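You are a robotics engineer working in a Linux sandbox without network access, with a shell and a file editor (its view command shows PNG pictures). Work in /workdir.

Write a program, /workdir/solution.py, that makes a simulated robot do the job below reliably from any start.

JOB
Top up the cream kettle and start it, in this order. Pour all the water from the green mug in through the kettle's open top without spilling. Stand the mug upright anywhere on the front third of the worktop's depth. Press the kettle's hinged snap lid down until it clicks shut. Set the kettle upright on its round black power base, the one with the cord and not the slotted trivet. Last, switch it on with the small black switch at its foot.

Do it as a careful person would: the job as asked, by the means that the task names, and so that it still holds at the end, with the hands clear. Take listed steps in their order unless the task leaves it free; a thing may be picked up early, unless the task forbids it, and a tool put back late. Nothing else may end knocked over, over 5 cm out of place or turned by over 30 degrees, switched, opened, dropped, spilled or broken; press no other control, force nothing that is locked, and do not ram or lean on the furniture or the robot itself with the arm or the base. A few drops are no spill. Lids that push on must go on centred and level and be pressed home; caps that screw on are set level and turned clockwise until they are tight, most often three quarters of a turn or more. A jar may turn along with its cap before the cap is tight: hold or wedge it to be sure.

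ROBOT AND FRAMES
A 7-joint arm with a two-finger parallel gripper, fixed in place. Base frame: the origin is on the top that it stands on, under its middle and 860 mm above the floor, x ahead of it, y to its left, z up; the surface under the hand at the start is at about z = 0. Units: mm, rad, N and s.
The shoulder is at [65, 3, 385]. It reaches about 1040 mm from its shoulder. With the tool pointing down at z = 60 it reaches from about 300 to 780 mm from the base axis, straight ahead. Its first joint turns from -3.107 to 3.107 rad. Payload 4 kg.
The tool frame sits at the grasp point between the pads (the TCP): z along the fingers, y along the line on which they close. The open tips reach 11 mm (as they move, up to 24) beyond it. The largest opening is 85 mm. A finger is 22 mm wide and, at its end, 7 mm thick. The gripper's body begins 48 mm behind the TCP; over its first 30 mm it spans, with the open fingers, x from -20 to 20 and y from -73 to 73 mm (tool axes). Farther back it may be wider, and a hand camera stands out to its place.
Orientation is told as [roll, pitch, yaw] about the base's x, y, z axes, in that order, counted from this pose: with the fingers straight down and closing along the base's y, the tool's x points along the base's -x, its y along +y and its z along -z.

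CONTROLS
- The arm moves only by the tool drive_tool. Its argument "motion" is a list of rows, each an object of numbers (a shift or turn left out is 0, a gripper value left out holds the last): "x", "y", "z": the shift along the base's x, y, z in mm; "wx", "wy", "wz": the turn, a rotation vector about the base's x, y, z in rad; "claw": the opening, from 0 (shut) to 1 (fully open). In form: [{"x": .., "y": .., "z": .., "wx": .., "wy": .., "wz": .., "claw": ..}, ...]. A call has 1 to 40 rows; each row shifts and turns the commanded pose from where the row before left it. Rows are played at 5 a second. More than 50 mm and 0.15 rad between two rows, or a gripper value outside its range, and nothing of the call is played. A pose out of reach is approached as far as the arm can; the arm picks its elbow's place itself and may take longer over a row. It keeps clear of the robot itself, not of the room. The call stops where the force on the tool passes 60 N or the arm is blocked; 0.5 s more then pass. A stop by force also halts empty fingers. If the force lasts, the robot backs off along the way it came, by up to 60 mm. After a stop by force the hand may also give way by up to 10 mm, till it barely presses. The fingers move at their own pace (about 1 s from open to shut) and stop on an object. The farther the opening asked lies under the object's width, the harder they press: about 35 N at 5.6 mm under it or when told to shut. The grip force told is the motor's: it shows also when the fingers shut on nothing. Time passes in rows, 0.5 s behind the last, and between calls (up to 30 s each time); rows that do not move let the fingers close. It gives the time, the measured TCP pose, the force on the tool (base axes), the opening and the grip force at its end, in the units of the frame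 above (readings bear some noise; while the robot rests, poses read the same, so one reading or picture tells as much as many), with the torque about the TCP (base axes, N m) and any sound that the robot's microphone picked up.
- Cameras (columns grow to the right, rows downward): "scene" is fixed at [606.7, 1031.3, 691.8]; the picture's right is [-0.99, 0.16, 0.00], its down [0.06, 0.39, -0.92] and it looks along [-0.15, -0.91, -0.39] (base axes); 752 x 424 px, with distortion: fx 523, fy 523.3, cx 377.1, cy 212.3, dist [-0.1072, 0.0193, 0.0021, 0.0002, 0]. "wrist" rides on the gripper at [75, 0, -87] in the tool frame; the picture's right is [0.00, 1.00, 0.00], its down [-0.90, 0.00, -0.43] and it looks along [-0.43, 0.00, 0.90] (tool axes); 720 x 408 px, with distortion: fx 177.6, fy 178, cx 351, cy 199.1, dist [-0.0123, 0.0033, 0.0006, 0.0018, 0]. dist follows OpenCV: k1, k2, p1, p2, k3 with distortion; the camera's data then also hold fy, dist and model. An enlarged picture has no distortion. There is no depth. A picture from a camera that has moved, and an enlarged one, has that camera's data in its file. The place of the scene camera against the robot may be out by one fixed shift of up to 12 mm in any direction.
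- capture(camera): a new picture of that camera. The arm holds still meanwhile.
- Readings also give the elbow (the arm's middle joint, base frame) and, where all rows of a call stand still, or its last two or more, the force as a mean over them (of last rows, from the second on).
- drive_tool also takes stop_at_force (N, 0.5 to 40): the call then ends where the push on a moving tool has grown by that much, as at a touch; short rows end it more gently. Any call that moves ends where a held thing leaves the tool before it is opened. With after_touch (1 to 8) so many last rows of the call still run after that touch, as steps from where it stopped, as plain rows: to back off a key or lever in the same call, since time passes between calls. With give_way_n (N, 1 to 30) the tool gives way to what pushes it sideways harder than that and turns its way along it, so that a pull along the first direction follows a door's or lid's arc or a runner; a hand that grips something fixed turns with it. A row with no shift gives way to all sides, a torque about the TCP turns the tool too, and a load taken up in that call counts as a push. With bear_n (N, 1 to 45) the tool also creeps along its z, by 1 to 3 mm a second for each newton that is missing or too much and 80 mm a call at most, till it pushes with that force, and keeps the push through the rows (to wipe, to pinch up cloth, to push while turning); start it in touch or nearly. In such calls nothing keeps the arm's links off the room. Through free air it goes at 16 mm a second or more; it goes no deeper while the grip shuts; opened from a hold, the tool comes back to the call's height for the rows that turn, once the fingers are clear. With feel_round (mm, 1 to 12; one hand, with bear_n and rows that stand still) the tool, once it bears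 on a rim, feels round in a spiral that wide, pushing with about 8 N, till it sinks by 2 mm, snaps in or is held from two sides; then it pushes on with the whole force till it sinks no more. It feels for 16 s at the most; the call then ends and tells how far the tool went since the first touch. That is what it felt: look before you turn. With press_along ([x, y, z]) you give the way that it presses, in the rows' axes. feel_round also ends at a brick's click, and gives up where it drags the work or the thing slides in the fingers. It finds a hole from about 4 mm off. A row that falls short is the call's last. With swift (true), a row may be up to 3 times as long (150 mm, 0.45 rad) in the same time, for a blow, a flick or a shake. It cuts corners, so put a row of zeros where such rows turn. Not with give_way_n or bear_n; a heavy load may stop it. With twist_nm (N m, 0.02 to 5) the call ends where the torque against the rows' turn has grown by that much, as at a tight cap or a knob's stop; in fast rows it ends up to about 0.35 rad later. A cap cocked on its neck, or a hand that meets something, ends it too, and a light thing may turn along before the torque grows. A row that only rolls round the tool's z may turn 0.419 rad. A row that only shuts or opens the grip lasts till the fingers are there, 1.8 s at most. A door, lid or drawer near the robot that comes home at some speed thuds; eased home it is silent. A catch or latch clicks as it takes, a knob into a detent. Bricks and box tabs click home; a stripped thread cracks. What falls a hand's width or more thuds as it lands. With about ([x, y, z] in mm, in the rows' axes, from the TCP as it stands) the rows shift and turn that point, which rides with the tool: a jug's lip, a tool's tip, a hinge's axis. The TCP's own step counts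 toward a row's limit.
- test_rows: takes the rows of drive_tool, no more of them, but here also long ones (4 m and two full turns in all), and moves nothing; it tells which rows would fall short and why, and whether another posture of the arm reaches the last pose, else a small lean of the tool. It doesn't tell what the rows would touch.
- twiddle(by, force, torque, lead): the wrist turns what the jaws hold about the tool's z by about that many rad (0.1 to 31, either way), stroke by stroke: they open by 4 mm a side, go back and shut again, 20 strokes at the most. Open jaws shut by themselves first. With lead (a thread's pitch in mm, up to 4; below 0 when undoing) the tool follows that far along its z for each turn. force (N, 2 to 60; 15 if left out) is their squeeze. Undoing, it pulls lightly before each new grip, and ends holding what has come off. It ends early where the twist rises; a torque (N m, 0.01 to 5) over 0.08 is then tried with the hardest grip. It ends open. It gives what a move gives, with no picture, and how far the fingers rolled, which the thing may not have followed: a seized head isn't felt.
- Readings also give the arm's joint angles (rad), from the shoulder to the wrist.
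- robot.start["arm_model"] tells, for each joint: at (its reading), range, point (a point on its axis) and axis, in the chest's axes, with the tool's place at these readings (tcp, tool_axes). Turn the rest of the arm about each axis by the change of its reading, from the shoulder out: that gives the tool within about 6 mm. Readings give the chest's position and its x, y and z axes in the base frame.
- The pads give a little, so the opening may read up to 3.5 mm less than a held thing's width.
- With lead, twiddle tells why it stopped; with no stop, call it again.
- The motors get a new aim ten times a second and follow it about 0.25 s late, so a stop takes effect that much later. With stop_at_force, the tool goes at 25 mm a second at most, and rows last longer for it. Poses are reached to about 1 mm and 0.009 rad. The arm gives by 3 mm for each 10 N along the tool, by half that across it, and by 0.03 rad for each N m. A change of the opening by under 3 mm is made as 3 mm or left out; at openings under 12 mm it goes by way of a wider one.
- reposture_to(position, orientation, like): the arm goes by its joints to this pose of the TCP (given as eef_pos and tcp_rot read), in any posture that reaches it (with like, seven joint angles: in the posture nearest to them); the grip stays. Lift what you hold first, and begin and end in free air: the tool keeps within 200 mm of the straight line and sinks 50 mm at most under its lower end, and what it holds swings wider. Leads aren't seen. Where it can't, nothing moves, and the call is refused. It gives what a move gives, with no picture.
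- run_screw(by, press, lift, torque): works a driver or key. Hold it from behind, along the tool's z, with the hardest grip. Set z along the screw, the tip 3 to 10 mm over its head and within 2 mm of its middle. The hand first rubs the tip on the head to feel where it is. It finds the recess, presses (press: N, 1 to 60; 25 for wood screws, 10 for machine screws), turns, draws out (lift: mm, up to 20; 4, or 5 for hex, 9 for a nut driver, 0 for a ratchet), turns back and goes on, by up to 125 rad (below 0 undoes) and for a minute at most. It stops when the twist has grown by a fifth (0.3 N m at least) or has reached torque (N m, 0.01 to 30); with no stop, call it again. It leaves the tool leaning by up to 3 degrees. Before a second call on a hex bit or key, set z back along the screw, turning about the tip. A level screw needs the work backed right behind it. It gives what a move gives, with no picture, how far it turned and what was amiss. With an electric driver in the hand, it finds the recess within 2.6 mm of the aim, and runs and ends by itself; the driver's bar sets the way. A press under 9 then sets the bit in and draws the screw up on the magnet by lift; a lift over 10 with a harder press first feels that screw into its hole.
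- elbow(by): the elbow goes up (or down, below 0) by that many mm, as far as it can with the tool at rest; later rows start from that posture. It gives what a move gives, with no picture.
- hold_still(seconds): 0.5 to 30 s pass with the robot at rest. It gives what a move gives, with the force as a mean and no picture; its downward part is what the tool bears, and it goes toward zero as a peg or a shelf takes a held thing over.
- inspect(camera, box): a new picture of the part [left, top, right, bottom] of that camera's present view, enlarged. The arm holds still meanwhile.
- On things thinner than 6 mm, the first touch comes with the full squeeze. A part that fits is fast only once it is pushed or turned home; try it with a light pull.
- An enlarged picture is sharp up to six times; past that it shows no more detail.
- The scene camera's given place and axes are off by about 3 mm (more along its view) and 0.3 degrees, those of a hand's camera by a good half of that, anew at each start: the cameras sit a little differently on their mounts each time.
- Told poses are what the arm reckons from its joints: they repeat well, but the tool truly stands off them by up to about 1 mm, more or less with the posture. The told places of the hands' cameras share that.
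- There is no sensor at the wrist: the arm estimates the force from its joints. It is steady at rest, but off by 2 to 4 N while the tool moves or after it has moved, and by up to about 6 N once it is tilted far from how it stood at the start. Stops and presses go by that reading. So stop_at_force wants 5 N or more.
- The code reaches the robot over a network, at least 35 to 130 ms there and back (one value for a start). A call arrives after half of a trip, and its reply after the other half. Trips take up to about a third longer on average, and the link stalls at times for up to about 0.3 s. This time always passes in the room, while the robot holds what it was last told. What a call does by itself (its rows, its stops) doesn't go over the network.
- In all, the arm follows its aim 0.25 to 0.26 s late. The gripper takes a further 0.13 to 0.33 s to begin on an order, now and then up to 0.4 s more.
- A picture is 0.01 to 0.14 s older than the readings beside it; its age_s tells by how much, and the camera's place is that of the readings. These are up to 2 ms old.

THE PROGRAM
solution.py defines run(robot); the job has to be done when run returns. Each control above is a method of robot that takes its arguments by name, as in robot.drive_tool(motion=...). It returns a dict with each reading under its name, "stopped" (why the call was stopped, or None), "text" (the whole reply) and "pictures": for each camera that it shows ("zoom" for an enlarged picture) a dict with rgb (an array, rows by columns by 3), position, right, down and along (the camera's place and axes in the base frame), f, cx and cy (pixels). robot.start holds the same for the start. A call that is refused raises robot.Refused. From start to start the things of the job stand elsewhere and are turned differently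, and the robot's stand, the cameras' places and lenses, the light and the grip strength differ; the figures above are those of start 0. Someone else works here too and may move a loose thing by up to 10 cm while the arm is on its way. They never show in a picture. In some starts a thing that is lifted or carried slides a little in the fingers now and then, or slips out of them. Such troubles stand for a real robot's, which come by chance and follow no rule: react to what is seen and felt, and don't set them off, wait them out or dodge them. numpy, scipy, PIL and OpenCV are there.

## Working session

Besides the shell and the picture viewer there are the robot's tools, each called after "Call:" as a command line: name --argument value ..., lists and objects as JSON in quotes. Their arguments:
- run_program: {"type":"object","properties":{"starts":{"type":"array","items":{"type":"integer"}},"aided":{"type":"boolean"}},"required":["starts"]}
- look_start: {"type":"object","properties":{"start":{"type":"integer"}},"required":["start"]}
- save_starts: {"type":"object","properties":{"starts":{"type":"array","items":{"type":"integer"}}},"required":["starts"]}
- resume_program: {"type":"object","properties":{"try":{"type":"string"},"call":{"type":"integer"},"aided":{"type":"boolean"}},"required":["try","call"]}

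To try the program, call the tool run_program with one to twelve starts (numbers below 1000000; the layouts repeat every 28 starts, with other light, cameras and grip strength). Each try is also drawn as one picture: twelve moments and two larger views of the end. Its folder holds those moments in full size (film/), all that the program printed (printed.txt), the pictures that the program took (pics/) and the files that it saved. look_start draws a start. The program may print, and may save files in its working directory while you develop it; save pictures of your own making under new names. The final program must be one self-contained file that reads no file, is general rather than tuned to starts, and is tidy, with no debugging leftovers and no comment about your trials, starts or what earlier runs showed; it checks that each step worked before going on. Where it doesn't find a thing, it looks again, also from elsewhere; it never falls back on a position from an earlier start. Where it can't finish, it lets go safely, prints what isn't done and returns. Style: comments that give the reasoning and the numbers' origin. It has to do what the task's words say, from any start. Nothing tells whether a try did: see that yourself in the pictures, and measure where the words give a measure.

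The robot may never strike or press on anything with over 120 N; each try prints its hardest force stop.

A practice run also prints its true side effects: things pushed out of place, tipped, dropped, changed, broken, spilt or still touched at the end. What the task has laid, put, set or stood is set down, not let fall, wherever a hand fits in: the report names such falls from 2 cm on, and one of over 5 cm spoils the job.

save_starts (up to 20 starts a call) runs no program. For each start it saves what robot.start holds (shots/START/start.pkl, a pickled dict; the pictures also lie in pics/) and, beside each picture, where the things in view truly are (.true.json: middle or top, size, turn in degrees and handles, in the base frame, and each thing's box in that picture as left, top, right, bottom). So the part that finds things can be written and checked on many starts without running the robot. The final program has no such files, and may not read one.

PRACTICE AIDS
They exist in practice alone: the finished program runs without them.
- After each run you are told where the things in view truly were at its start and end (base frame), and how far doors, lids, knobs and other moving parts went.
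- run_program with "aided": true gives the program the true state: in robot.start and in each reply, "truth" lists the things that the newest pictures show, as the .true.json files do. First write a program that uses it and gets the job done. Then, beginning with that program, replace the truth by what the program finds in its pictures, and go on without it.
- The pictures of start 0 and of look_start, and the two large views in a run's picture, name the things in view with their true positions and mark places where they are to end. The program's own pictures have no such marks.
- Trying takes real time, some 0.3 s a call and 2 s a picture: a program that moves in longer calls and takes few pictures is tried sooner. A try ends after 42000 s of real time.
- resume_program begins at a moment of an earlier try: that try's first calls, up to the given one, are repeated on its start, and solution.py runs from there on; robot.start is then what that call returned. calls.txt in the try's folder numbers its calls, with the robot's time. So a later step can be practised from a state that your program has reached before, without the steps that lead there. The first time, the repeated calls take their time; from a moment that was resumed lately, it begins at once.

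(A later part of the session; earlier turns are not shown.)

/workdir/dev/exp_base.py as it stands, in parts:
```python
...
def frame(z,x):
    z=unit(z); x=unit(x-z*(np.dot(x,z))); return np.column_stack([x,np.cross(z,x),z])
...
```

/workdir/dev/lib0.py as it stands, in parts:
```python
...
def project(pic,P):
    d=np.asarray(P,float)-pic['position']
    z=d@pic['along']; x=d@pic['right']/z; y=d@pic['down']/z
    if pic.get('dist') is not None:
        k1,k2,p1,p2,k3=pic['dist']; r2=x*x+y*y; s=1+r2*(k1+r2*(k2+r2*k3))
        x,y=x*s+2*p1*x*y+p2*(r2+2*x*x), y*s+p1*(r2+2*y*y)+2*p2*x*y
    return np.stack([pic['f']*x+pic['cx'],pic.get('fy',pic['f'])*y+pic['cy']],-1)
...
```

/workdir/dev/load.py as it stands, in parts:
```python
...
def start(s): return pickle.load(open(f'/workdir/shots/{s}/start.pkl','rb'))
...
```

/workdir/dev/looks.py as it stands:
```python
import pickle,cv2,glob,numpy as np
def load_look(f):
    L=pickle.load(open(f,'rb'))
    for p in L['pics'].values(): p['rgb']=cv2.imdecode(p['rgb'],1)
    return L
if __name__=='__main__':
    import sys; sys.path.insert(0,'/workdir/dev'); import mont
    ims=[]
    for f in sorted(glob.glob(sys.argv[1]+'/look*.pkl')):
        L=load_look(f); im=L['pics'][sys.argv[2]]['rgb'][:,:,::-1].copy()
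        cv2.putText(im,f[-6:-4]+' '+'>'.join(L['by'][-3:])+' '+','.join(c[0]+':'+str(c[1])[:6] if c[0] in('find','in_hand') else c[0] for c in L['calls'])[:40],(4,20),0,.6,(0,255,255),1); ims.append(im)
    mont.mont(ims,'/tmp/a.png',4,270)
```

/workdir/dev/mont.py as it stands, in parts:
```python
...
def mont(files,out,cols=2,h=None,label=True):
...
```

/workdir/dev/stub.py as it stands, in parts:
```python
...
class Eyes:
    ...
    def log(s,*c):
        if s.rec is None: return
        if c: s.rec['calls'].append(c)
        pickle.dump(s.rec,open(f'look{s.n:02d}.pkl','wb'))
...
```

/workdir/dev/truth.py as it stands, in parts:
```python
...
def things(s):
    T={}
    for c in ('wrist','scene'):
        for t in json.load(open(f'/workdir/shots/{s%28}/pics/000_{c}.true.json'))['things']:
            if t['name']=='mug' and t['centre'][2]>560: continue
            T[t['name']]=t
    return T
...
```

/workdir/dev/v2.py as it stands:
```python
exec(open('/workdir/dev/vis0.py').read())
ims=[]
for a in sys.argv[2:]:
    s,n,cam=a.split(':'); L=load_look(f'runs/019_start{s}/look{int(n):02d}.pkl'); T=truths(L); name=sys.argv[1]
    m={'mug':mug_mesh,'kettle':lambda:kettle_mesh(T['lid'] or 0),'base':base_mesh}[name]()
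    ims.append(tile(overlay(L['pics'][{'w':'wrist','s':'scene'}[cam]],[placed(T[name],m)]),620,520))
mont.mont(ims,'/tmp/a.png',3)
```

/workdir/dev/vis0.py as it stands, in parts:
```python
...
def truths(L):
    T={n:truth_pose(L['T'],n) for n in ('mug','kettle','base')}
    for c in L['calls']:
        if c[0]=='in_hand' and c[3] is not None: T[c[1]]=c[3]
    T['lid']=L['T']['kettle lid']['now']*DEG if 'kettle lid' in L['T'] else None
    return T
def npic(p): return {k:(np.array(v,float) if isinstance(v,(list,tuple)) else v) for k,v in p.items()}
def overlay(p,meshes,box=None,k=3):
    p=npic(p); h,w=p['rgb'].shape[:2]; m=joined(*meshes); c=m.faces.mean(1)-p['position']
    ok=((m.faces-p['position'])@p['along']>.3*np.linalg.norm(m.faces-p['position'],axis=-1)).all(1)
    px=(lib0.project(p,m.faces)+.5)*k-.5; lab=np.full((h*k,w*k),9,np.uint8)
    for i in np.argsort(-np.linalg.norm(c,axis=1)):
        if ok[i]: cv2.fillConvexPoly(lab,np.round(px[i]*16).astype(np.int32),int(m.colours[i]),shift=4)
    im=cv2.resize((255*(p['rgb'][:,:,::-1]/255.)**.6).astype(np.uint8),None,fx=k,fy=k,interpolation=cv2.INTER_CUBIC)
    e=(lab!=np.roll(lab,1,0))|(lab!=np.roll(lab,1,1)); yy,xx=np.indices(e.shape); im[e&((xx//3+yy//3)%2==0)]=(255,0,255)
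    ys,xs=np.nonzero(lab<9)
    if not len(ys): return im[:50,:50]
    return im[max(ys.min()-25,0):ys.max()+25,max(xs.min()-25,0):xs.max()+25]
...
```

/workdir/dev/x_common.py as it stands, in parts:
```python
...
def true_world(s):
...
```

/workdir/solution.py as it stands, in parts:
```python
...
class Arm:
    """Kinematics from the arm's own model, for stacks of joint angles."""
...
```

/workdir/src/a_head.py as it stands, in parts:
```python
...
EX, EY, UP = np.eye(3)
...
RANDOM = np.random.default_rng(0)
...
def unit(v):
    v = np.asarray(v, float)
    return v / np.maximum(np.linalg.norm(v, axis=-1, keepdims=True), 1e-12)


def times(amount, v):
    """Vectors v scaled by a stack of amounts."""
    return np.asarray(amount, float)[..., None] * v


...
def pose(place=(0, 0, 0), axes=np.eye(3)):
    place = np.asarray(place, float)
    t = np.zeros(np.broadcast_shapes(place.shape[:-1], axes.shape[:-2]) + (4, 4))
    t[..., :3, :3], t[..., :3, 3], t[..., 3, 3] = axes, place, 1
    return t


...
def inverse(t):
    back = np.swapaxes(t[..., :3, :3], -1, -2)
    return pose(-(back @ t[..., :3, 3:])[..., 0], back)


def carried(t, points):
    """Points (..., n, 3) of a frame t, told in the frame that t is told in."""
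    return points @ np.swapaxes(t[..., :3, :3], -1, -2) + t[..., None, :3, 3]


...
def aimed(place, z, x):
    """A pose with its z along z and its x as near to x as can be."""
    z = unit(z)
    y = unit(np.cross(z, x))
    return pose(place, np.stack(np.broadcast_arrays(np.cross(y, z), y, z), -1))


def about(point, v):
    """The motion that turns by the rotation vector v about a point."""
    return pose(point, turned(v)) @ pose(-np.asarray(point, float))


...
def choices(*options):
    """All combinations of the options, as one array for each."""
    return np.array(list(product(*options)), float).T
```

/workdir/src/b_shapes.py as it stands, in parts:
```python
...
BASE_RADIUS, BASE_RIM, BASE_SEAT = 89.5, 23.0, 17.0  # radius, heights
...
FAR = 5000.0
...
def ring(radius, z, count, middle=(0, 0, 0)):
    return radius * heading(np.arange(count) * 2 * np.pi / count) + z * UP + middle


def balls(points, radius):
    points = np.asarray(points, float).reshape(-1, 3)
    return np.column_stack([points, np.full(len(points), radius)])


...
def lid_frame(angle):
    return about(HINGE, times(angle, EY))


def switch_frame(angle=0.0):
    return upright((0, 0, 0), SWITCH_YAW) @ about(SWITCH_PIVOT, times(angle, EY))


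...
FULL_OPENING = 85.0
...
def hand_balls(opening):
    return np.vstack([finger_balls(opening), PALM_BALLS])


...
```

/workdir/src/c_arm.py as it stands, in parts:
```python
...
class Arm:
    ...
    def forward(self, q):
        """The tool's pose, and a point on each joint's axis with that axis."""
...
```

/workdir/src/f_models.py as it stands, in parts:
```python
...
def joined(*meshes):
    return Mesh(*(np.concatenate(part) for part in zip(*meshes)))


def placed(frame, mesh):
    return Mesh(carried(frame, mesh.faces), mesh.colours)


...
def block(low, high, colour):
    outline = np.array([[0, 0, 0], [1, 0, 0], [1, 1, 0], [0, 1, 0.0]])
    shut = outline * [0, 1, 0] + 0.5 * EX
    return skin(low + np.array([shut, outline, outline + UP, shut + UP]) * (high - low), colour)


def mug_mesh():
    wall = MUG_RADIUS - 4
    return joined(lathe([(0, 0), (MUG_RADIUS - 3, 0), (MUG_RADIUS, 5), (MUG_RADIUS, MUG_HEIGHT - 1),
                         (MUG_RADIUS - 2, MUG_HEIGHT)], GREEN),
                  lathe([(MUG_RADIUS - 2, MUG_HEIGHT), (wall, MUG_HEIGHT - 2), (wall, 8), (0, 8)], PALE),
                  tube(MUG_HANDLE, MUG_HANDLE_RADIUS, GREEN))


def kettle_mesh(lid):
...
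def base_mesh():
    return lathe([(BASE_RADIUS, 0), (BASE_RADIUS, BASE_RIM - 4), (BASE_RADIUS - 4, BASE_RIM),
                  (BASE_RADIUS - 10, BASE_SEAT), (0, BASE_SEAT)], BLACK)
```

View /tmp/a.png

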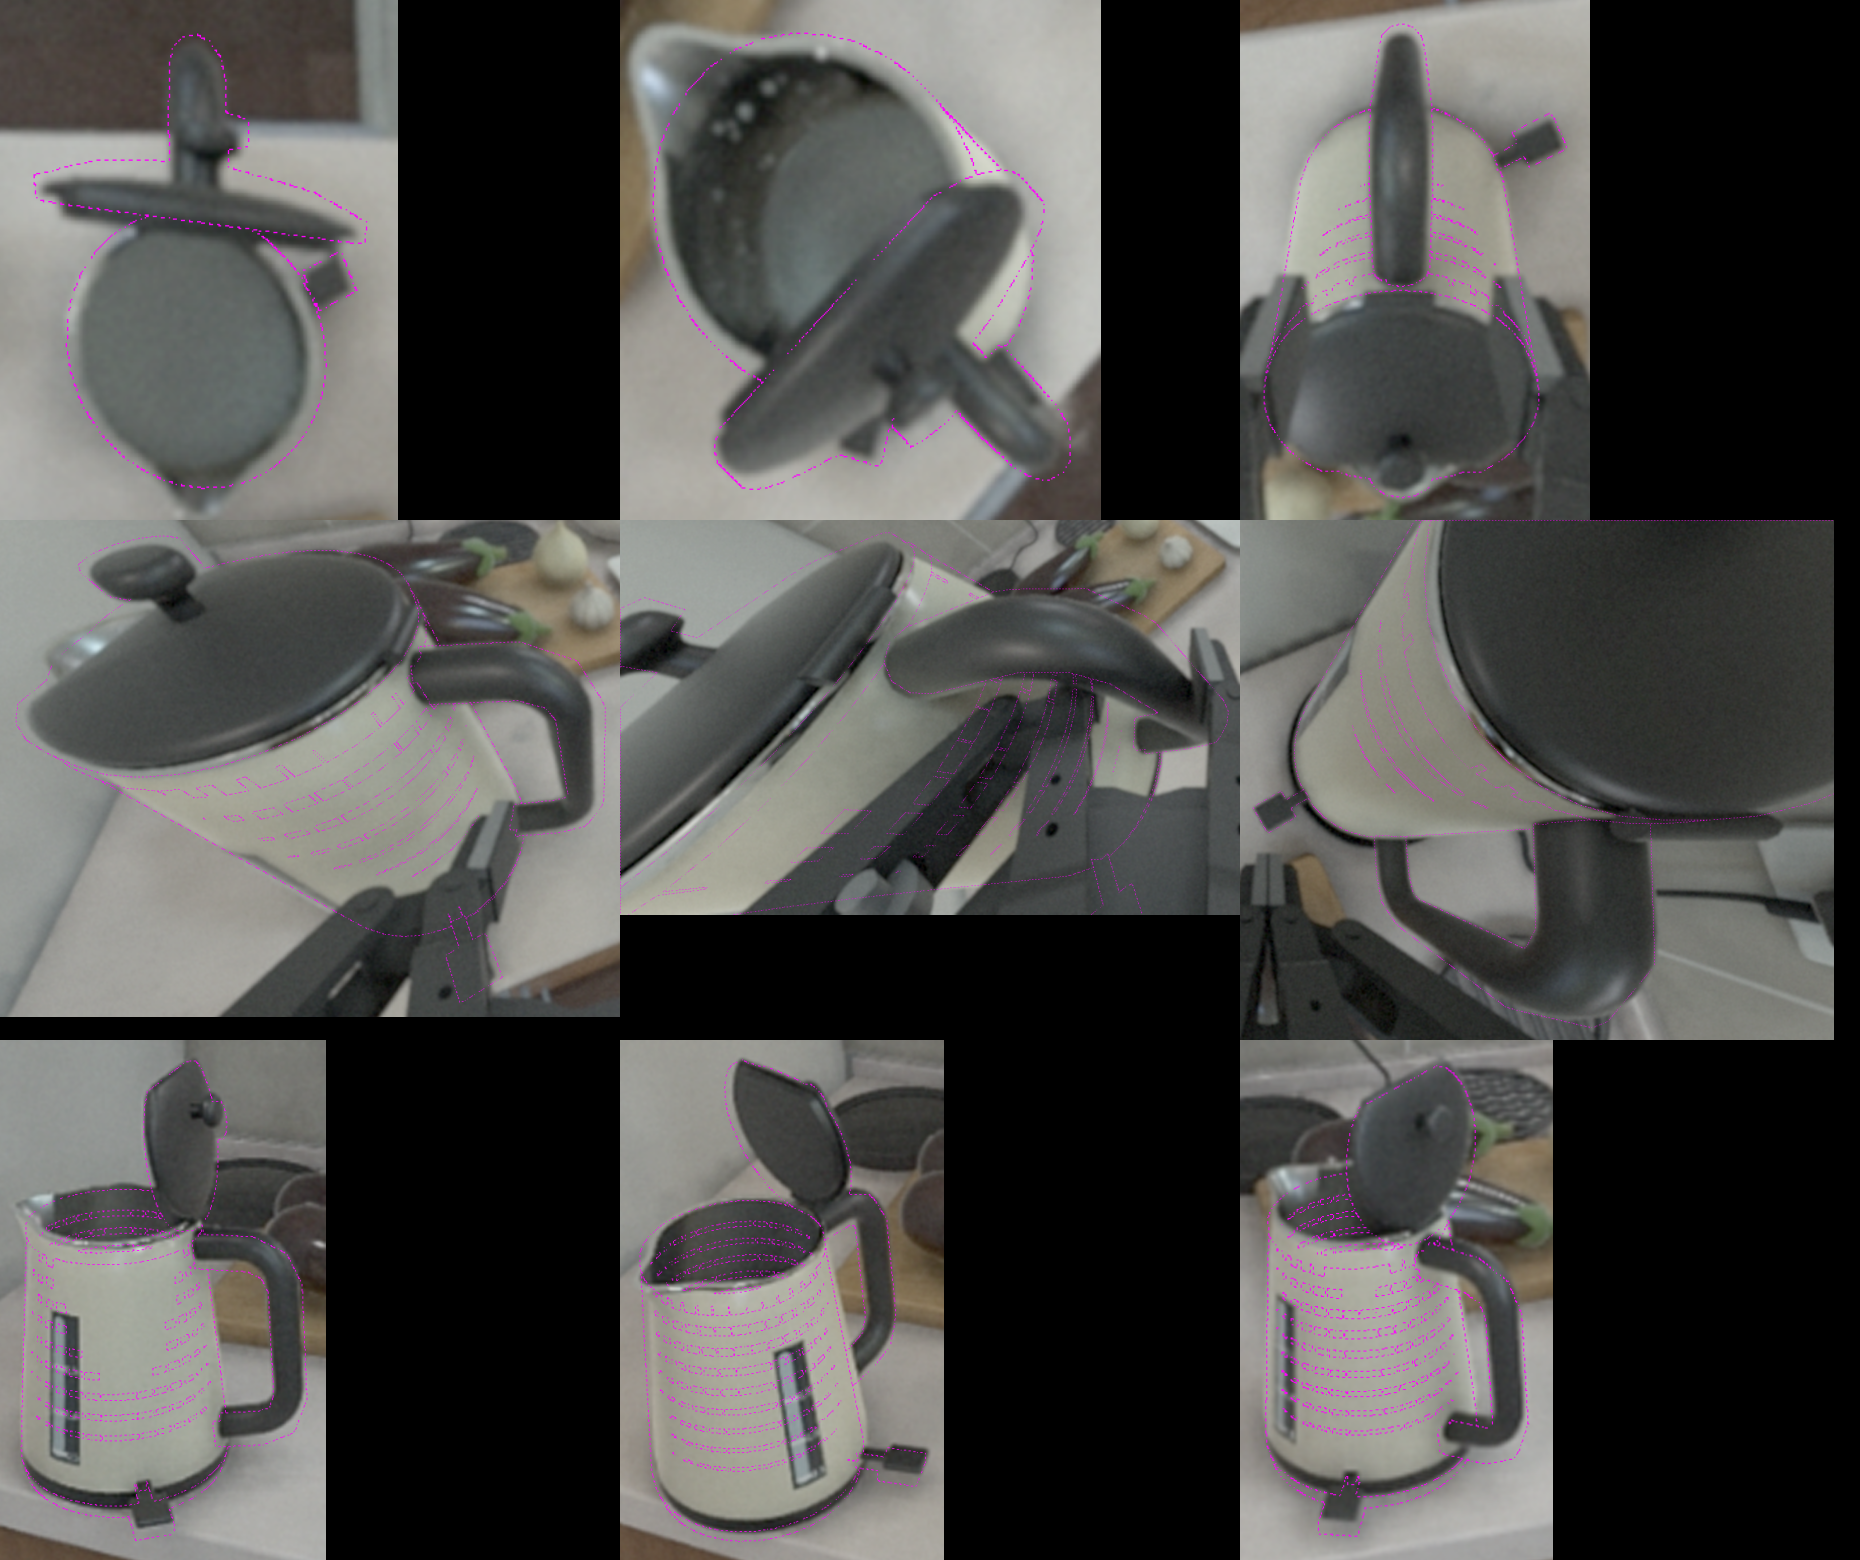

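```bash
cd /workdir; export OMP_NUM_THREADS=1 OPENBLAS_NUM_THREADS=1; cat > dev/v3.py <<'E'
exec(open('/workdir/dev/vis0.py').read())
def label(p,meshes):
    h,w=p['rgb'].shape[:2]; m=joined(*meshes); f=m.faces-p['position']; c=f.mean(1)
    n=np.cross(f[:,2]-f[:,0],f[:,3]-f[:,1])
    ok=(f@p['along']>.3*np.linalg.norm(f,axis=-1)).all(1)&((n*c).sum(1)<0)
    px=lib0.project(p,m.faces); lab=np.full((h,w),9,np.uint8)
    for i in np.argsort(-np.linalg.norm(c,axis=1)):
        if ok[i]: cv2.fillConvexPoly(lab,np.round(px[i]*16).astype(np.int32),int(m.colours[i]),shift=4)
    return lab
def hidden(p,L,arm):
    h,w=p['rgb'].shape[:2]; B=hand_balls(np.clip(L['width'],0,85)); P=carried(L['tool'],B[:,:3]); R=B[:,3]+3
    pts=arm.forward(L['q'])[1]; line=np.vstack([np.linspace(a,b,12) for a,b in((pts[1]*[1,1,0],pts[1]),(pts[1],pts[3]),(pts[3],pts[5]))]); P=np.vstack([P,line]); R=np.r_[R,np.full(len(line),70)]
    m=np.zeros((h,w),np.uint8)
    for c,r in zip(P,R):
        d=c-p['position']; o=carried(aimed(c,d,[.3,.5,.8]),ring(r,0,10))
        if ((o-p['position'])@p['along']>.3*np.linalg.norm(o-p['position'],axis=1)).all(): cv2.fillConvexPoly(m,np.round(lib0.project(p,o)).astype(np.int32),1)
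    return m>0
rows=[]
for d in sorted(glob.glob('runs/019_start*')):
    s=int(d.split('start')[1]); arm=Arm(start(s%28)); W=true_world(s)
    for f in sorted(glob.glob(d+'/look*.pkl'))[1:24]:
        L=load_look(f); T=truths(L)
        for cam in('wrist','scene'):
            p=npic(L['pics'][cam]); ms=[placed(T[n],m) for n,m in(('mug',mug_mesh()),('kettle',kettle_mesh(T['lid'] or 0))) if T[n] is not None]
            top=block(np.array([-640,-240,-10.]),np.array([-15,-15,0.]),5)
            ms.append(placed(W.room,top)); ms.append(placed(W.base,Mesh(base_mesh().faces,base_mesh().colours*0+6)))
            lab=label(p,ms); lab[hidden(p,L,arm)]=8
            rgb=p['rgb'].astype(float); r=dict(s=s,f=f[-6:-4],cam=cam,all=np.median(rgb[lab!=8],0))
            for c in(0,1,2,3,5,6):
                m=cv2.erode((lab==c).astype(np.uint8),np.ones((5,5)))>0
                if m.sum()>60: r[c]=rgb[m][np.random.default_rng(0).integers(0,m.sum(),100)]
            rows.append(r)
pickle.dump(rows,open('/tmp/cols.pkl','wb'))
E
python dev/v3.py; cat > dev/v4.py <<'E'
import pickle,numpy as np
np.set_printoptions(precision=2,suppress=True,linewidth=200)
rows=pickle.load(open('/tmp/cols.pkl','rb'))
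ch=lambda c:np.stack([np.log((c[...,0]+4)/(c[...,1]+4)),np.log((c[...,2]+4)/(c[...,1]+4))],-1)
for cam in('wrist','scene'):
  print(cam)
  for s in sorted({r['s'] for r in rows}):
    R=[r for r in rows if r['s']==s and r['cam']==cam]; t=np.array([np.median(r[5],0) for r in R if 5 in r]); a=np.array([r['all'] for r in R])
    print(s,'top G',np.percentile(t[:,1],[0,50,100]),'ch',np.median(ch(t),0),'sd',ch(t).std(0),'| all G',np.percentile(a[:,1],[0,50,100]),np.median(ch(a),0),ch(a).std(0))
  out={}
  for s in sorted({r['s'] for r in rows}):
    R=[r for r in rows if r['s']==s and r['cam']==cam]; t=np.median([np.median(r[5],0) for r in R if 5 in r],0)
    for r in R:
        for c in(0,1,2,3,5,6):
            if c in r: out.setdefault(c,[]).append(np.c_[r[c][:,1]/t[1],ch(r[c])-ch(t)])
  for c,n in zip((0,1,2,3,5,6),'green cream black pale top base'.split()):
    v=np.vstack(out[c]); print(' ',n,*[np.percentile(v[:,k],[5,25,50,75,95]) for k in range(3)])
E
python dev/v4.py
```

```text
wrist
1 top G [115.  129.  139.5] ch [ 0.01 -0.05] sd [0.01 0.01] | all G [ 56.  91. 139.] [-0.01 -0.08] [0.02 0.03]
2 top G [124.5 143.  163. ] ch [ 0.   -0.03] sd [0.01 0.01] | all G [ 65. 103. 130.] [-0.03 -0.04] [0.02 0.03]
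4 top G [130. 145. 175.] ch [ 0.03 -0.05] sd [0.01 0.01] | all G [ 80. 129. 151.] [ 0.   -0.05] [0.03 0.05]
5 top G [115. 125. 143.] ch [ 0.02 -0.03] sd [0.01 0.01] | all G [ 66.  97. 128.] [-0.01 -0.04] [0.03 0.03]
6 top G [ 99.  136.5 162. ] ch [ 0.02 -0.01] sd [0.01 0.01] | all G [ 66. 103. 126.] [-0.02 -0.03] [0.02 0.04]
7 top G [ 90.  135.5 155. ] ch [ 0.02 -0.02] sd [0.01 0.01] | all G [ 81. 114. 128.] [-0.01 -0.03] [0.02 0.02]
8 top G [104. 123. 139.] ch [-0.06  0.02] sd [0.01 0.  ] | all G [ 63.  94. 113.] [-0.09  0.01] [0.02 0.04]
10 top G [ 17. 125. 139.] ch [-0.03 -0.  ] sd [0.02 0.01] | all G [ 70.  100.5 123. ] [-0.06 -0.01] [0.03 0.03]
13 top G [118.5 134.  143. ] ch [-0.03 -0.  ] sd [0.02 0.01] | all G [ 78. 116. 127.] [-0.06 -0.01] [0.01 0.03]
21 top G [ 91.5 119.  151. ] ch [-0.   -0.04] sd [0.01 0.01] | all G [ 79.  98. 117.] [-0.03 -0.07] [0.02 0.02]
235 top G [ 28.  115.5 130. ] ch [ 0.04 -0.03] sd [0.02 0.01] | all G [ 53.  83. 116.] [ 0.01 -0.05] [0.02 0.02]
319 top G [ 27. 131. 168.] ch [ 0.02 -0.02] sd [0.01 0.01] | all G [ 62. 104. 132.] [-0.01 -0.03] [0.02 0.02]
  green [0.27 0.39 0.45 0.55 0.74] [-0.86 -0.62 -0.44 -0.29 -0.07] [-0.71 -0.55 -0.42 -0.28 -0.05]
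  cream [0.4  0.73 0.88 1.02 1.18] [-0.07 -0.04 -0.02  0.    0.02] [-0.11 -0.09 -0.08 -0.06 -0.01]
  black [0.11 0.17 0.22 0.31 0.62] [-0.15 -0.09 -0.06 -0.02  0.03] [-0.07 -0.01  0.02  0.05  0.1 ]
  pale [0.21 0.35 0.5  0.66 0.87] [-0.13 -0.08 -0.05 -0.02  0.01] [-0.12 -0.08 -0.05 -0.02  0.03]
  top [0.64 0.88 1.   1.08 1.18] [-0.03 -0.01 -0.    0.01  0.03] [-0.03 -0.01  0.    0.01  0.03]
  base [0.07 0.12 0.14 0.17 0.28] [-0.16 -0.09 -0.04  0.01  0.12] [-0.09 -0.02  0.02  0.05  0.12]
scene
1 top G [101.5 109.  119. ] ch [ 0.02 -0.07] sd [0.01 0.  ] | all G [ 97.  99. 102.] [-0.02 -0.07] [0. 0.]
2 top G [129. 142. 148.] ch [ 0.02 -0.04] sd [0.   0.01] | all G [108. 112. 114.] [ 0.   -0.05] [0.01 0.  ]
4 top G [132.  150.5 154. ] ch [-0.02 -0.03] sd [0.01 0.01] | all G [123. 131. 134.] [-0.05 -0.02] [0.01 0.01]
5 top G [124.5 138.5 147. ] ch [ 0.03 -0.05] sd [0.01 0.01] | all G [114. 121. 124.] [-0.02 -0.04] [0.01 0.  ]
6 top G [133. 143. 147.] ch [ 0.02 -0.04] sd [0.01 0.01] | all G [116. 121. 124.] [-0.02 -0.04] [0. 0.]
7 top G [114.5 143.  157. ] ch [ 0.05 -0.04] sd [0.01 0.01] | all G [122. 127. 129.] [ 0.02 -0.04] [0.01 0.  ]
8 top G [128.5 146.  152. ] ch [-0.04  0.01] sd [0.   0.01] | all G [116. 121. 125.] [-0.08  0.01] [0. 0.]
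10 top G [117.5 121.  129. ] ch [ 0.03 -0.04] sd [0.01 0.01] | all G [104. 107. 112.] [ 0.   -0.04] [0. 0.]
13 top G [111.  120.5 122. ] ch [ 0.05 -0.08] sd [0.   0.01] | all G [ 97.  98. 101.] [ 0.   -0.07] [0.   0.01]
21 top G [108.5 126.  133. ] ch [ 0.01 -0.03] sd [0.01 0.01] | all G [102. 109. 113.] [-0.04 -0.03] [0.01 0.  ]
235 top G [111.  135.5 146. ] ch [-0.01 -0.02] sd [0.01 0.01] | all G [107. 109. 112.] [-0.04 -0.05] [0.01 0.  ]
319 top G [105.5 124.5 131. ] ch [ 0.05 -0.08] sd [0.01 0.01] | all G [105. 109. 116.] [ 0.01 -0.07] [0.01 0.  ]
  green [0.32 0.4  0.45 0.51 0.74] [-0.96 -0.83 -0.68 -0.34 -0.03] [-0.73 -0.64 -0.55 -0.32 -0.09]
  cream [0.4  0.76 0.88 1.   1.17] [-0.08 -0.04 -0.02 -0.    0.02] [-0.1  -0.09 -0.07 -0.05  0.02]
  black [0.12 0.17 0.2  0.27 0.56] [-0.14 -0.09 -0.05 -0.02  0.02] [-0.07 -0.01  0.02  0.05  0.09]
  pale [0.23 0.45 0.59 0.69 0.83] [-0.4  -0.1  -0.07 -0.04 -0.01] [-0.29 -0.08 -0.05 -0.03  0.01]
  top [0.77 0.9  1.   1.05 1.11] [-0.02 -0.01  0.    0.01  0.03] [-0.03 -0.01  0.    0.01  0.03]
  base [0.09 0.13 0.15 0.18 0.36] [-0.14 -0.07 -0.03  0.02  0.14] [-0.09 -0.03  0.01  0.04  0.1 ]
```

```bash
cd /workdir; export OMP_NUM_THREADS=1 OPENBLAS_NUM_THREADS=1; python - <<'E'
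s=open('dev/vis0.py').read()
s=s.replace("axis=-1)).all(1)\n","axis=-1)).all(1)&((np.cross(m.faces[:,2]-m.faces[:,0],m.faces[:,3]-m.faces[:,1])*c).sum(1)<0)\n")
s=s.replace("im[e&((xx//3+yy//3)%2==0)]","im[e&((xx//3+yy//3)%4==0)]")
open('dev/vis0.py','w').write(s)
E
python dev/v2.py mug 1:2:w 1:3:w 1:4:w 1:7:w 319:3:w 319:6:w 21:3:w 21:4:w 21:1:s
```

```text
(no output)
```

View /tmp/a.png

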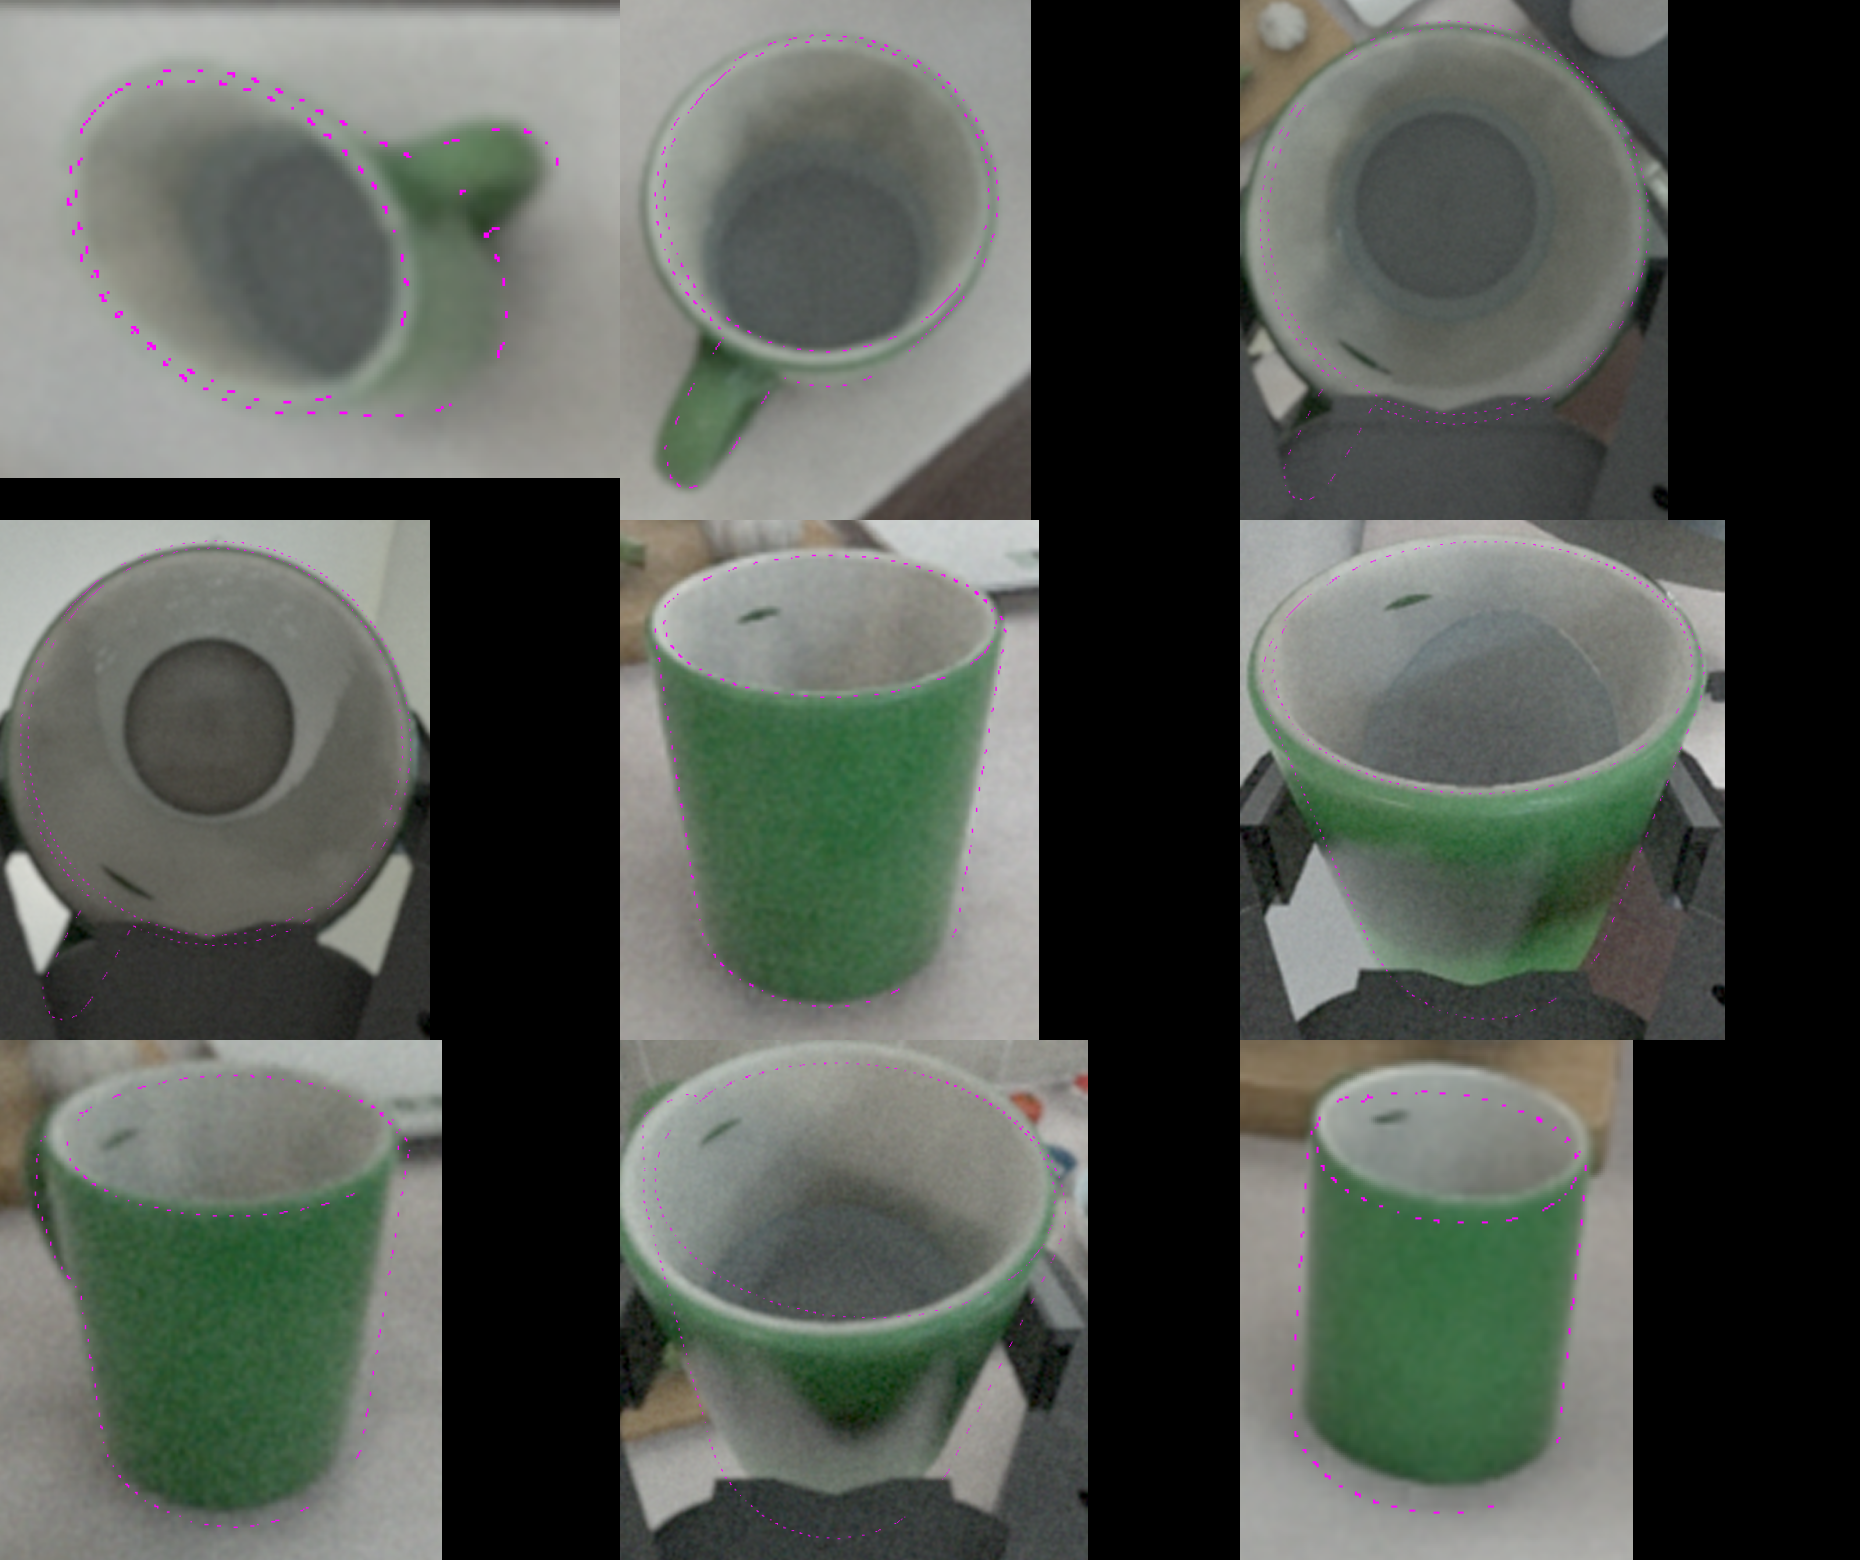

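```bash
cd /workdir; export OMP_NUM_THREADS=1 OPENBLAS_NUM_THREADS=1; cat > src/f_models.py <<'E'
# ---------------------------------------------------------------- how the things look
# A mesh is a stack of four-cornered faces, each with the colour that it shows. Unlike the
# shapes above, which are rounded up, the meshes follow the outlines as closely as they can.

GREEN, CREAM, DARK, PALE, VAGUE, NOTHING = range(6)  # what is vague shines and has no sure edge
Mesh = namedtuple("Mesh", "faces colours")


def joined(*meshes):
    return Mesh(*(np.concatenate(part) for part in zip(*meshes)))


def placed(frame, mesh):
    return Mesh(carried(frame, mesh.faces), mesh.colours)


def skin(rings, colour):
    """Faces between rings of points, cut so short that nearer ones can be drawn over farther."""
    rings = np.concatenate([np.linspace(a, b, 1 + int(np.linalg.norm(a - b, axis=1).max() / 18), False)
                            for a, b in zip(rings, rings[1:])] + [rings[-1][None]])
    beside = np.roll(rings, -1, 1)
    faces = np.stack([rings[:-1], beside[:-1], beside[1:], rings[1:]], 2).reshape(-1, 4, 3)
    return Mesh(faces, np.full(len(faces), colour))


def lathe(profile, colour, count=36, middle=(0, 0, 0)):
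    """A round shape from its (radius, height) pairs, told from the outside's bottom up."""
    return skin([ring(radius, z, count, middle) for radius, z in profile], colour)


def tube(line, thick, wide, colour):
    """A bar along a line of (x, z) pairs, with half its thickness and half its width."""
    line = np.insert(np.array(line, float), 1, 0, 1)
    frames = aimed(line, np.gradient(line, axis=0), EY)
    return skin(carried(frames, ring(1, 0, 12) * [wide, thick, 0]), colour)


def block(low, high, colour):
    outline = np.array([[0, 0, 0], [1, 0, 0], [1, 1, 0], [0, 1, 0.0]])
    shut = outline * [0, 1, 0] + 0.5 * EX
    return skin(low + np.array([shut, outline, outline + UP, shut + UP]) * np.subtract(high, low), colour)


PM=dict(r=39,r0=36,z0=4,top=95,rw=35.5,rb=31,zb=8,th=5,wd=7.5,h0=78,h1x=54,h1=80,h2x=67,h2=71,h3x=72,h4x=68,h4=37,h5x=55,h5=25,h6=22)
def mug_mesh(P=PM):
    g=type('P',(),P)
    return joined(lathe([(0, 0), (g.r0, 0), (g.r, g.z0), (g.r, g.top-1.5)], GREEN),
                  lathe([(g.r, g.top-1.5), (g.r-1.5, g.top), (g.rw, g.top-1.5), (g.rw, g.zb+4), (g.rb, g.zb)], PALE),
                  lathe([(g.rb, g.zb), (0, g.zb)], DARK),
                  tube([(38, g.h0), (g.h1x, g.h1), (g.h2x, g.h2), (g.h3x, 55), (g.h4x, g.h4), (g.h5x, g.h5), (38, g.h6)], g.th, g.wd, GREEN))


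PK=dict(f0=75,f1=77,zf=12,c0=77,c1=61,zc=191,rr=61.5,zr=196,ri=56,lr=59,lz=197,le=201,lm=207,lt=210,front=-46,kx=-13,kr=12,k0=220,k1=227,kn=5,
        th=10,wd=12,h0=179,h1x=100,h1=180,h2x=116,h2=173,h3x=122,h3=158,h4x=125,h4=72,h5x=120,h5=52,h6x=106,h6=42,h7=37,
        p0=98,p1=124,pw=12,pz0=18,pz1=25,hx=61.5,hz=199,hw=19,hr=4)
def kettle_mesh(lid,P=PK):
    g=type('P',(),P)
    cover = lathe([(0, g.lz), (g.lr, g.lz), (g.lr, g.le), (40, g.lm), (0, g.lt)], DARK)
    cover.faces[..., 0] = np.maximum(cover.faces[..., 0], g.front)
    knob = lathe([(g.kn, 208), (g.kn, g.k0-1), (g.kr, g.k0+1), (g.kr, g.k1-2), (g.kr-4, g.k1), (0, g.k1)], DARK, 12, g.kx * EX)
    paddle = joined(block([g.p0, -g.pw, g.pz0], [g.p1, g.pw, g.pz1], DARK), block([76, -4, 19], [100, 4, 24], DARK))
    handle = tube([(60, g.h0), (g.h1x, g.h1), (g.h2x, g.h2), (g.h3x, g.h3), (g.h4x, g.h4), (g.h5x, g.h5), (g.h6x, g.h6), (73, g.h7)], g.th, g.wd, DARK)
    return joined(lathe([(0, 0), (g.f0, 0), (g.f1, g.zf)], DARK),
                  lathe([(g.c0, g.zf), (g.c1, g.zc)], CREAM),
                  lathe([(g.rr, g.zc), (g.rr, g.zr), (g.ri, g.zr)], PALE),
                  lathe([(g.ri, g.zr), (60, 110), (0, 110)], DARK),
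                  tube([(-52, 165), (-64, 190), (-66, 197)], 12, 20, VAGUE), handle, placed(switch_frame(), paddle),
                  block([g.hx-g.hr, -g.hw, g.hz-g.hr], [g.hx+g.hr, g.hw, g.hz+g.hr], DARK),
                  placed(lid_frame(lid), joined(cover, knob)))


PB=dict(r=89.5,z=19,r1=85,z1=23)
def base_mesh(P=PB):
    g=type('P',(),P)
    return lathe([(g.r, 0), (g.r, g.z), (g.r1, g.z1), (80, BASE_SEAT), (0, BASE_SEAT)], DARK)
E
cat > src/g_eyes.py <<'E'
# ---------------------------------------------------------------- seeing

STEPS = np.arange(-24, 25)  # places across an outline at which the picture's edges are rated
Outline = namedtuple("Outline", "points across colours length")
Match = namedtuple("Match", "pose shift evidence quality lengths")


def colour_maps(rgb, white):
    """How green, how cream and how dark each pixel is against the worktop's colour. The
    mug has 0.4 more green than it, the kettle 0.08 less blue; wood is redder than either."""
    r, g, b = np.moveaxis(cv2.GaussianBlur((rgb / white).astype(np.float32), (0, 0), 0.6), -1, 0)
    light = (r + 2 * g + b) / 4
    green = (g - np.maximum(r, b)) / (g + 0.15) / 0.25
    cream = cv2.GaussianBlur((np.minimum(r + 0.02, g) - b - 3 * np.maximum(r - g, 0)) / (g + 0.1), (0, 0), 1) / 0.07
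    cream = np.clip(cream, 0, 1) * np.clip(4 * light - 1.2, 0, 1) * np.clip(1.5 - 3 * green, 0, 1)
    return np.dstack([np.clip(green, 0, 1), cream, np.clip(1.2 - light, 0, 1.2)])


class Picture:
    def __init__(self, data, white, shift=(0, 0, 0)):
        self.rgb, self.eye = data["rgb"], np.add(data["position"], shift)
        self.axes = np.array([data["right"], data["down"], data["along"]]).T
        self.f, self.middle = np.array([data["f"], data["fy"]]), np.array([data["cx"], data["cy"]])
        self.dist, self.size = data["dist"], np.array(self.rgb.shape[1::-1])
        self.maps = colour_maps(self.rgb, white)
        self.robot = self.cover = np.full(self.size[::-1], FAR, np.float32)

    def distorted(self, xy):
        k1, k2, p1, p2, k3 = self.dist
        r2 = (xy ** 2).sum(-1, keepdims=True)
        return xy * (1 + r2 * (k1 + r2 * (k2 + r2 * k3)) + 2 * (xy @ [p2, p1])[..., None]) + r2 * [p2, p1]

    def project(self, points):
        """Pixels; what is behind the camera or far beside the picture lands just outside it."""
        p = (points - self.eye) @ self.axes
        xy = p[..., :2] / np.maximum(p[..., 2:], 1e-3)
        xy /= np.maximum(np.abs(xy * self.f / (0.8 * self.size)).max(-1, keepdims=True), 1)
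        return self.distorted(xy) * self.f + self.middle

    def rays(self, pixels):
        xy = seen = (pixels - self.middle) / self.f
        for _ in range(5):
            xy = xy + seen - self.distorted(xy)
        return unit(xy @ self.axes.T[:2] + self.axes[:, 2])

    def read(self, image, pixels):
        """An image's values at a table of pixels; 0 outside it."""
        return cv2.remap(image, pixels.astype(np.float32), None, cv2.INTER_LINEAR)

    def free(self, pixels, far):
        """Whether something that far away shows at these pixels."""
        return self.read(self.cover, pixels) > far

    def draw(self, faces, colours, corner=0, zoom=1, size=None):
        """The distance and the colour of the nearest face at each pixel of a part of the picture."""
        toward = faces.mean(1) - self.eye
        outward = np.cross(faces[:, 2] - faces[:, 0], faces[:, 3] - faces[:, 1])
        shown = ((toward * outward).sum(1) < 0) & ((faces - self.eye) @ self.axes[:, 2] > 5).all(1)
        far, colours = np.linalg.norm(toward[shown], axis=1), colours[shown]
        corners = np.rint((self.project(faces[shown]) - corner) * zoom * 16).astype(np.int32)
        canvas = np.full((*(self.size if size is None else size)[::-1], 2), [FAR, NOTHING], np.float32)
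        for i in np.argsort(-far):
            cv2.fillConvexPoly(canvas, corners[i], (far[i], float(colours[i])), shift=4)
        return canvas[..., 0], canvas[..., 1]

    def hide(self, balls):
        """Notes which pixels the robot's parts cover, and from what distance on."""
        discs = carried(aimed(balls[:, :3], self.eye - balls[:, :3], self.axes[:, 1] + 0.01),
                        times(balls[:, 3:], ring(1.05, 0, 10)))
        self.robot = self.cover = cv2.erode(self.draw(discs, np.zeros(len(balls)))[0], np.ones((5, 5)))

    def outline(self, mesh):
        """Points on the borders of a mesh's colours that are not hidden, the directions from
        inside to outside in the picture, and how many pixels of border each stands for."""
        pixels = np.clip(self.project(mesh.faces[::3, 0]), 0, self.size)
        corner, size = pixels.min(0) - 8, np.ptp(pixels, axis=0) + 16
        zoom = max(200 / size.max(), 1)
        far, colour = self.draw(*mesh, corner, zoom, (size * zoom).astype(int))
        far, sure = cv2.erode(far, None), cv2.dilate(np.uint8(colour == VAGUE), None) == 0
        found = []
        for c in (GREEN, CREAM, DARK, PALE):
            mask = np.uint8(colour == c)
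            y, x = np.nonzero((mask > cv2.erode(mask, None)) & sure)
            soft = cv2.GaussianBlur(np.float32(mask), (0, 0), 1.2)
            found.append(np.column_stack([x, y, far[y, x], np.full(len(x), c)] + [
                -cv2.Sobel(soft, -1, *d)[y, x] for d in ((1, 0), (0, 1))]))
        found = np.vstack(found + [[-FAR, -FAR, FAR, PALE, 1, 0]])
        every = 1 + len(found) // 600
        pixels, far, colours, across = np.split(found[::-every], [2, 3, 4], 1)
        pixels = pixels / zoom + corner
        keep = self.free(pixels[None], far.T)[0] & (np.hypot(*across.T) > 0.6)
        return Outline(self.eye + far[keep] * self.rays(pixels[keep]), unit(across[keep]),
                       colours[keep, 0].astype(int), every / zoom)

    def ratings(self, outline, step):
        """For places across an outline, `step` pixels apart, how well the edge there suits it:
        by the fall in its own colour, and less by any change, since gloss can hide the colour."""
        pixels = self.project(outline.points)[:, None] + times(STEPS * step, outline.across[:, None])
        blur = max(1.5, 0.9 / step)
        fall = -2.5 * blur * ndimage.gaussian_filter1d(self.read(self.maps, pixels), blur, 1, 1)
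        change = np.hypot(fall[..., GREEN], fall[..., DARK])
        own = np.einsum("ijk,ik->ij", fall, np.eye(4, 3)[outline.colours])
        rating = 0.65 * own / np.hypot(own, 0.25) + 0.35 * change / np.hypot(change, 0.15)
        free = self.free(pixels, np.linalg.norm(outline.points - self.eye, axis=1)[:, None])
        return np.where(ndimage.minimum_filter1d(free, 5), rating - CHANCE[outline.colours, None], 0)


# About a third of what a true edge of each colour rates; a model that wants an edge where
# there is none loses that much.
CHANCE = np.array([0.25, 0.2, 0.25, 0.12])


def nudged(frame, by):
    """A thing shifted and turned about a point of its axis, in its own frame."""
    return frame @ pose(by[..., :3]) @ about(90 * UP, by[..., 3:6])


def fit(pictures, shares, mesh, guess, spread, reaches):
    """Moves a mesh so that its outlines lie on the pictures' edges. `spread` tells how far
    it is likely to be off (three shifts, three turns) and how far the last picture's camera
    is. Each round looks `reach` mm to either side of the outlines, takes their motion as
    linear, and climbs by drawing samples ever closer around the best ones."""
    off, home = np.zeros(9), pictures[-1].eye
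    units = np.array([1, 1, 1, 0.014, 0.014, 0.014, 1, 1, 1])  # each moves an outline about 1 mm
    for reach in reaches:
        pictures[-1].eye, frame, parts = home + off[6:], nudged(guess, off), []
        for picture, share in zip(pictures, shares):
            outline = picture.outline(placed(frame, mesh))
            if len(outline.points) < 5:
                parts.append((np.zeros((1, 9)), np.zeros((1, len(STEPS))), 0))
                continue
            moved = carried(nudged(guess, off + np.diag(units)) @ inverse(frame), outline.points)
            moved[6:] -= np.eye(3)[:, None] * (picture is pictures[-1])
            slope = ((picture.project(moved) - picture.project(outline.points)) * outline.across).sum(-1).T
            scale = picture.f[0] / np.median((outline.points - picture.eye) @ picture.axes[:, 2])
            step = max(reach * scale / 16, 0.3)
            parts.append((slope / step, picture.ratings(outline, step), share * outline.length))
        slope = np.vstack([s for s, _, _ in parts])
        ratings = np.vstack([r * weight for _, r, weight in parts])
        rows = np.arange(len(slope)) * len(STEPS)
        best, scatter = np.zeros(9), np.diag(np.minimum(spread / units, reach / 2))
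        for blur in (4, 3, 2, 1, 0.5, 0.5):
            tries = best + RANDOM.normal(size=(300, len(scatter))) @ scatter
            at = np.clip(np.rint(tries @ slope.T).astype(int) - STEPS[0], 0, len(STEPS) - 1) + rows
            evidence = ndimage.gaussian_filter1d(ratings, blur).ravel()[at].sum(1)
            evidence -= 2 * (((off + tries * units) / (spread + 1e-9)) ** 2).sum(1)
            top = tries[np.argsort(-evidence)[:30]]
            scatter = np.linalg.qr((top - top.mean(0)) / np.sqrt(30) * 1.25, "r")
            best = top.mean(0)
        off += best * units
    pictures[-1].eye = home
    lengths = np.array([len(r) * weight for _, r, weight in parts])
    return Match(nudged(guess, off), off[6:], evidence.max(), evidence.max() / max(lengths.sum(), 1), lengths)


def robot_balls(hand):
    """The hand, the arm's links and the stand's post and plate, as far as they hide things."""
    fingers = hand_balls(np.clip(hand.width, 0, FULL_OPENING))
    joints = hand.arm.forward(hand.q)[1][[1, 1, 3, 5]] * [[1, 1, 0], [1, 1, 1], [1, 1, 1], [1, 1, 1]]
    return np.vstack([np.column_stack([carried(hand.tool, fingers[:, :3]), fingers[:, 3]]),
                      balls(np.linspace(joints[:-1], joints[1:], 12), 60),
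                      balls(np.linspace([-62, 175, 100], [-62, 175, 900], 24), 45),
                      balls(choices(range(-70, 110, 42), range(-95, 200, 48), [70]).T, 42)])
E
cat > dev/vis1.py <<'E'
exec(open('/workdir/dev/vis0.py').read())
class FakeHand:
    def __init__(s,arm,L): s.arm=arm; s.tool=L['tool']; s.q=L['q']; s.width=L['width']
def true_white(p,W):
    P=Picture(p,128); pts=carried(W.room,choices(np.arange(-640,-30,20),np.arange(-230,-20,20),[0]).T); px=P.project(pts)[None]
    c=P.read(P.rgb,px)[0]; c=c[c.sum(1)>0]; c=c[np.argsort(c.sum(1))[len(c)//2:]]; return np.median(c,0)
def runs(pat):
    for d in sorted(glob.glob(pat)):
        s=int(d.split('start')[1]); arm=Arm(start(s%28)); W=true_world(s); fs=sorted(glob.glob(d+'/look*.pkl'))
        if not fs: continue
        L=load_look(fs[0]); white={c:true_white(L['pics'][c],W) for c in('wrist','scene')}
        yield s,arm,W,white,fs
def pics(L,arm,white):
    P=[Picture(L['pics'][c],white[c]) for c in('wrist','scene')]; B=robot_balls(FakeHand(arm,L))
    for p in P: p.hide(B)
    return P
def show(P,mesh=None,k=2,crop=True,maps=False):
    im=(np.clip(P.maps[...,[2,0,1]]*[.5,1,1],0,1)*255).astype(np.uint8) if maps else (255*(P.rgb[:,:,::-1]/255.)**.7).astype(np.uint8)
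    im=cv2.resize(im,None,fx=k,fy=k,interpolation=cv2.INTER_CUBIC); m=cv2.resize(np.uint8(P.cover<FAR),None,fx=k,fy=k,interpolation=cv2.INTER_NEAREST); im[(m>cv2.erode(m,None))]=(255,200,0)
    if mesh is not None:
        o=P.outline(mesh)
        if len(o.points)<3: return im
        px=(P.project(o.points)+.5)*k-.5
        for p,c in zip(px,o.colours): cv2.circle(im,tuple(np.rint(p).astype(int)),1,[(0,255,0),(0,255,255),(255,0,255),(255,255,255)][c],-1)
        if crop: a=np.maximum(px.min(0)-30,0).astype(int); b=(px.max(0)+30).astype(int); im=im[a[1]:b[1],a[0]:b[0]]
    return im
E
cat > dev/v5.py <<'E'
exec(open('/workdir/dev/vis1.py').read())
ims=[]
for s,arm,W,white,fs in runs('runs/019_start1'):
    for n in (2,3,4,10,17,18):
        L=load_look(fs[n-1]); T=truths(L); P=pics(L,arm,white)
        m=joined(*[placed(T[n],m) for n,m in(('mug',mug_mesh()),('kettle',kettle_mesh(T['lid'] or 0))) if T[n] is not None])
        ims+=[show(P[0],m,1,False),show(P[0],None,1,False,True),show(P[1],None,1,False,True)]
mont.mont(ims,'/tmp/a.png',3,340)
E
python dev/v5.py
```

```text
(no output)
```

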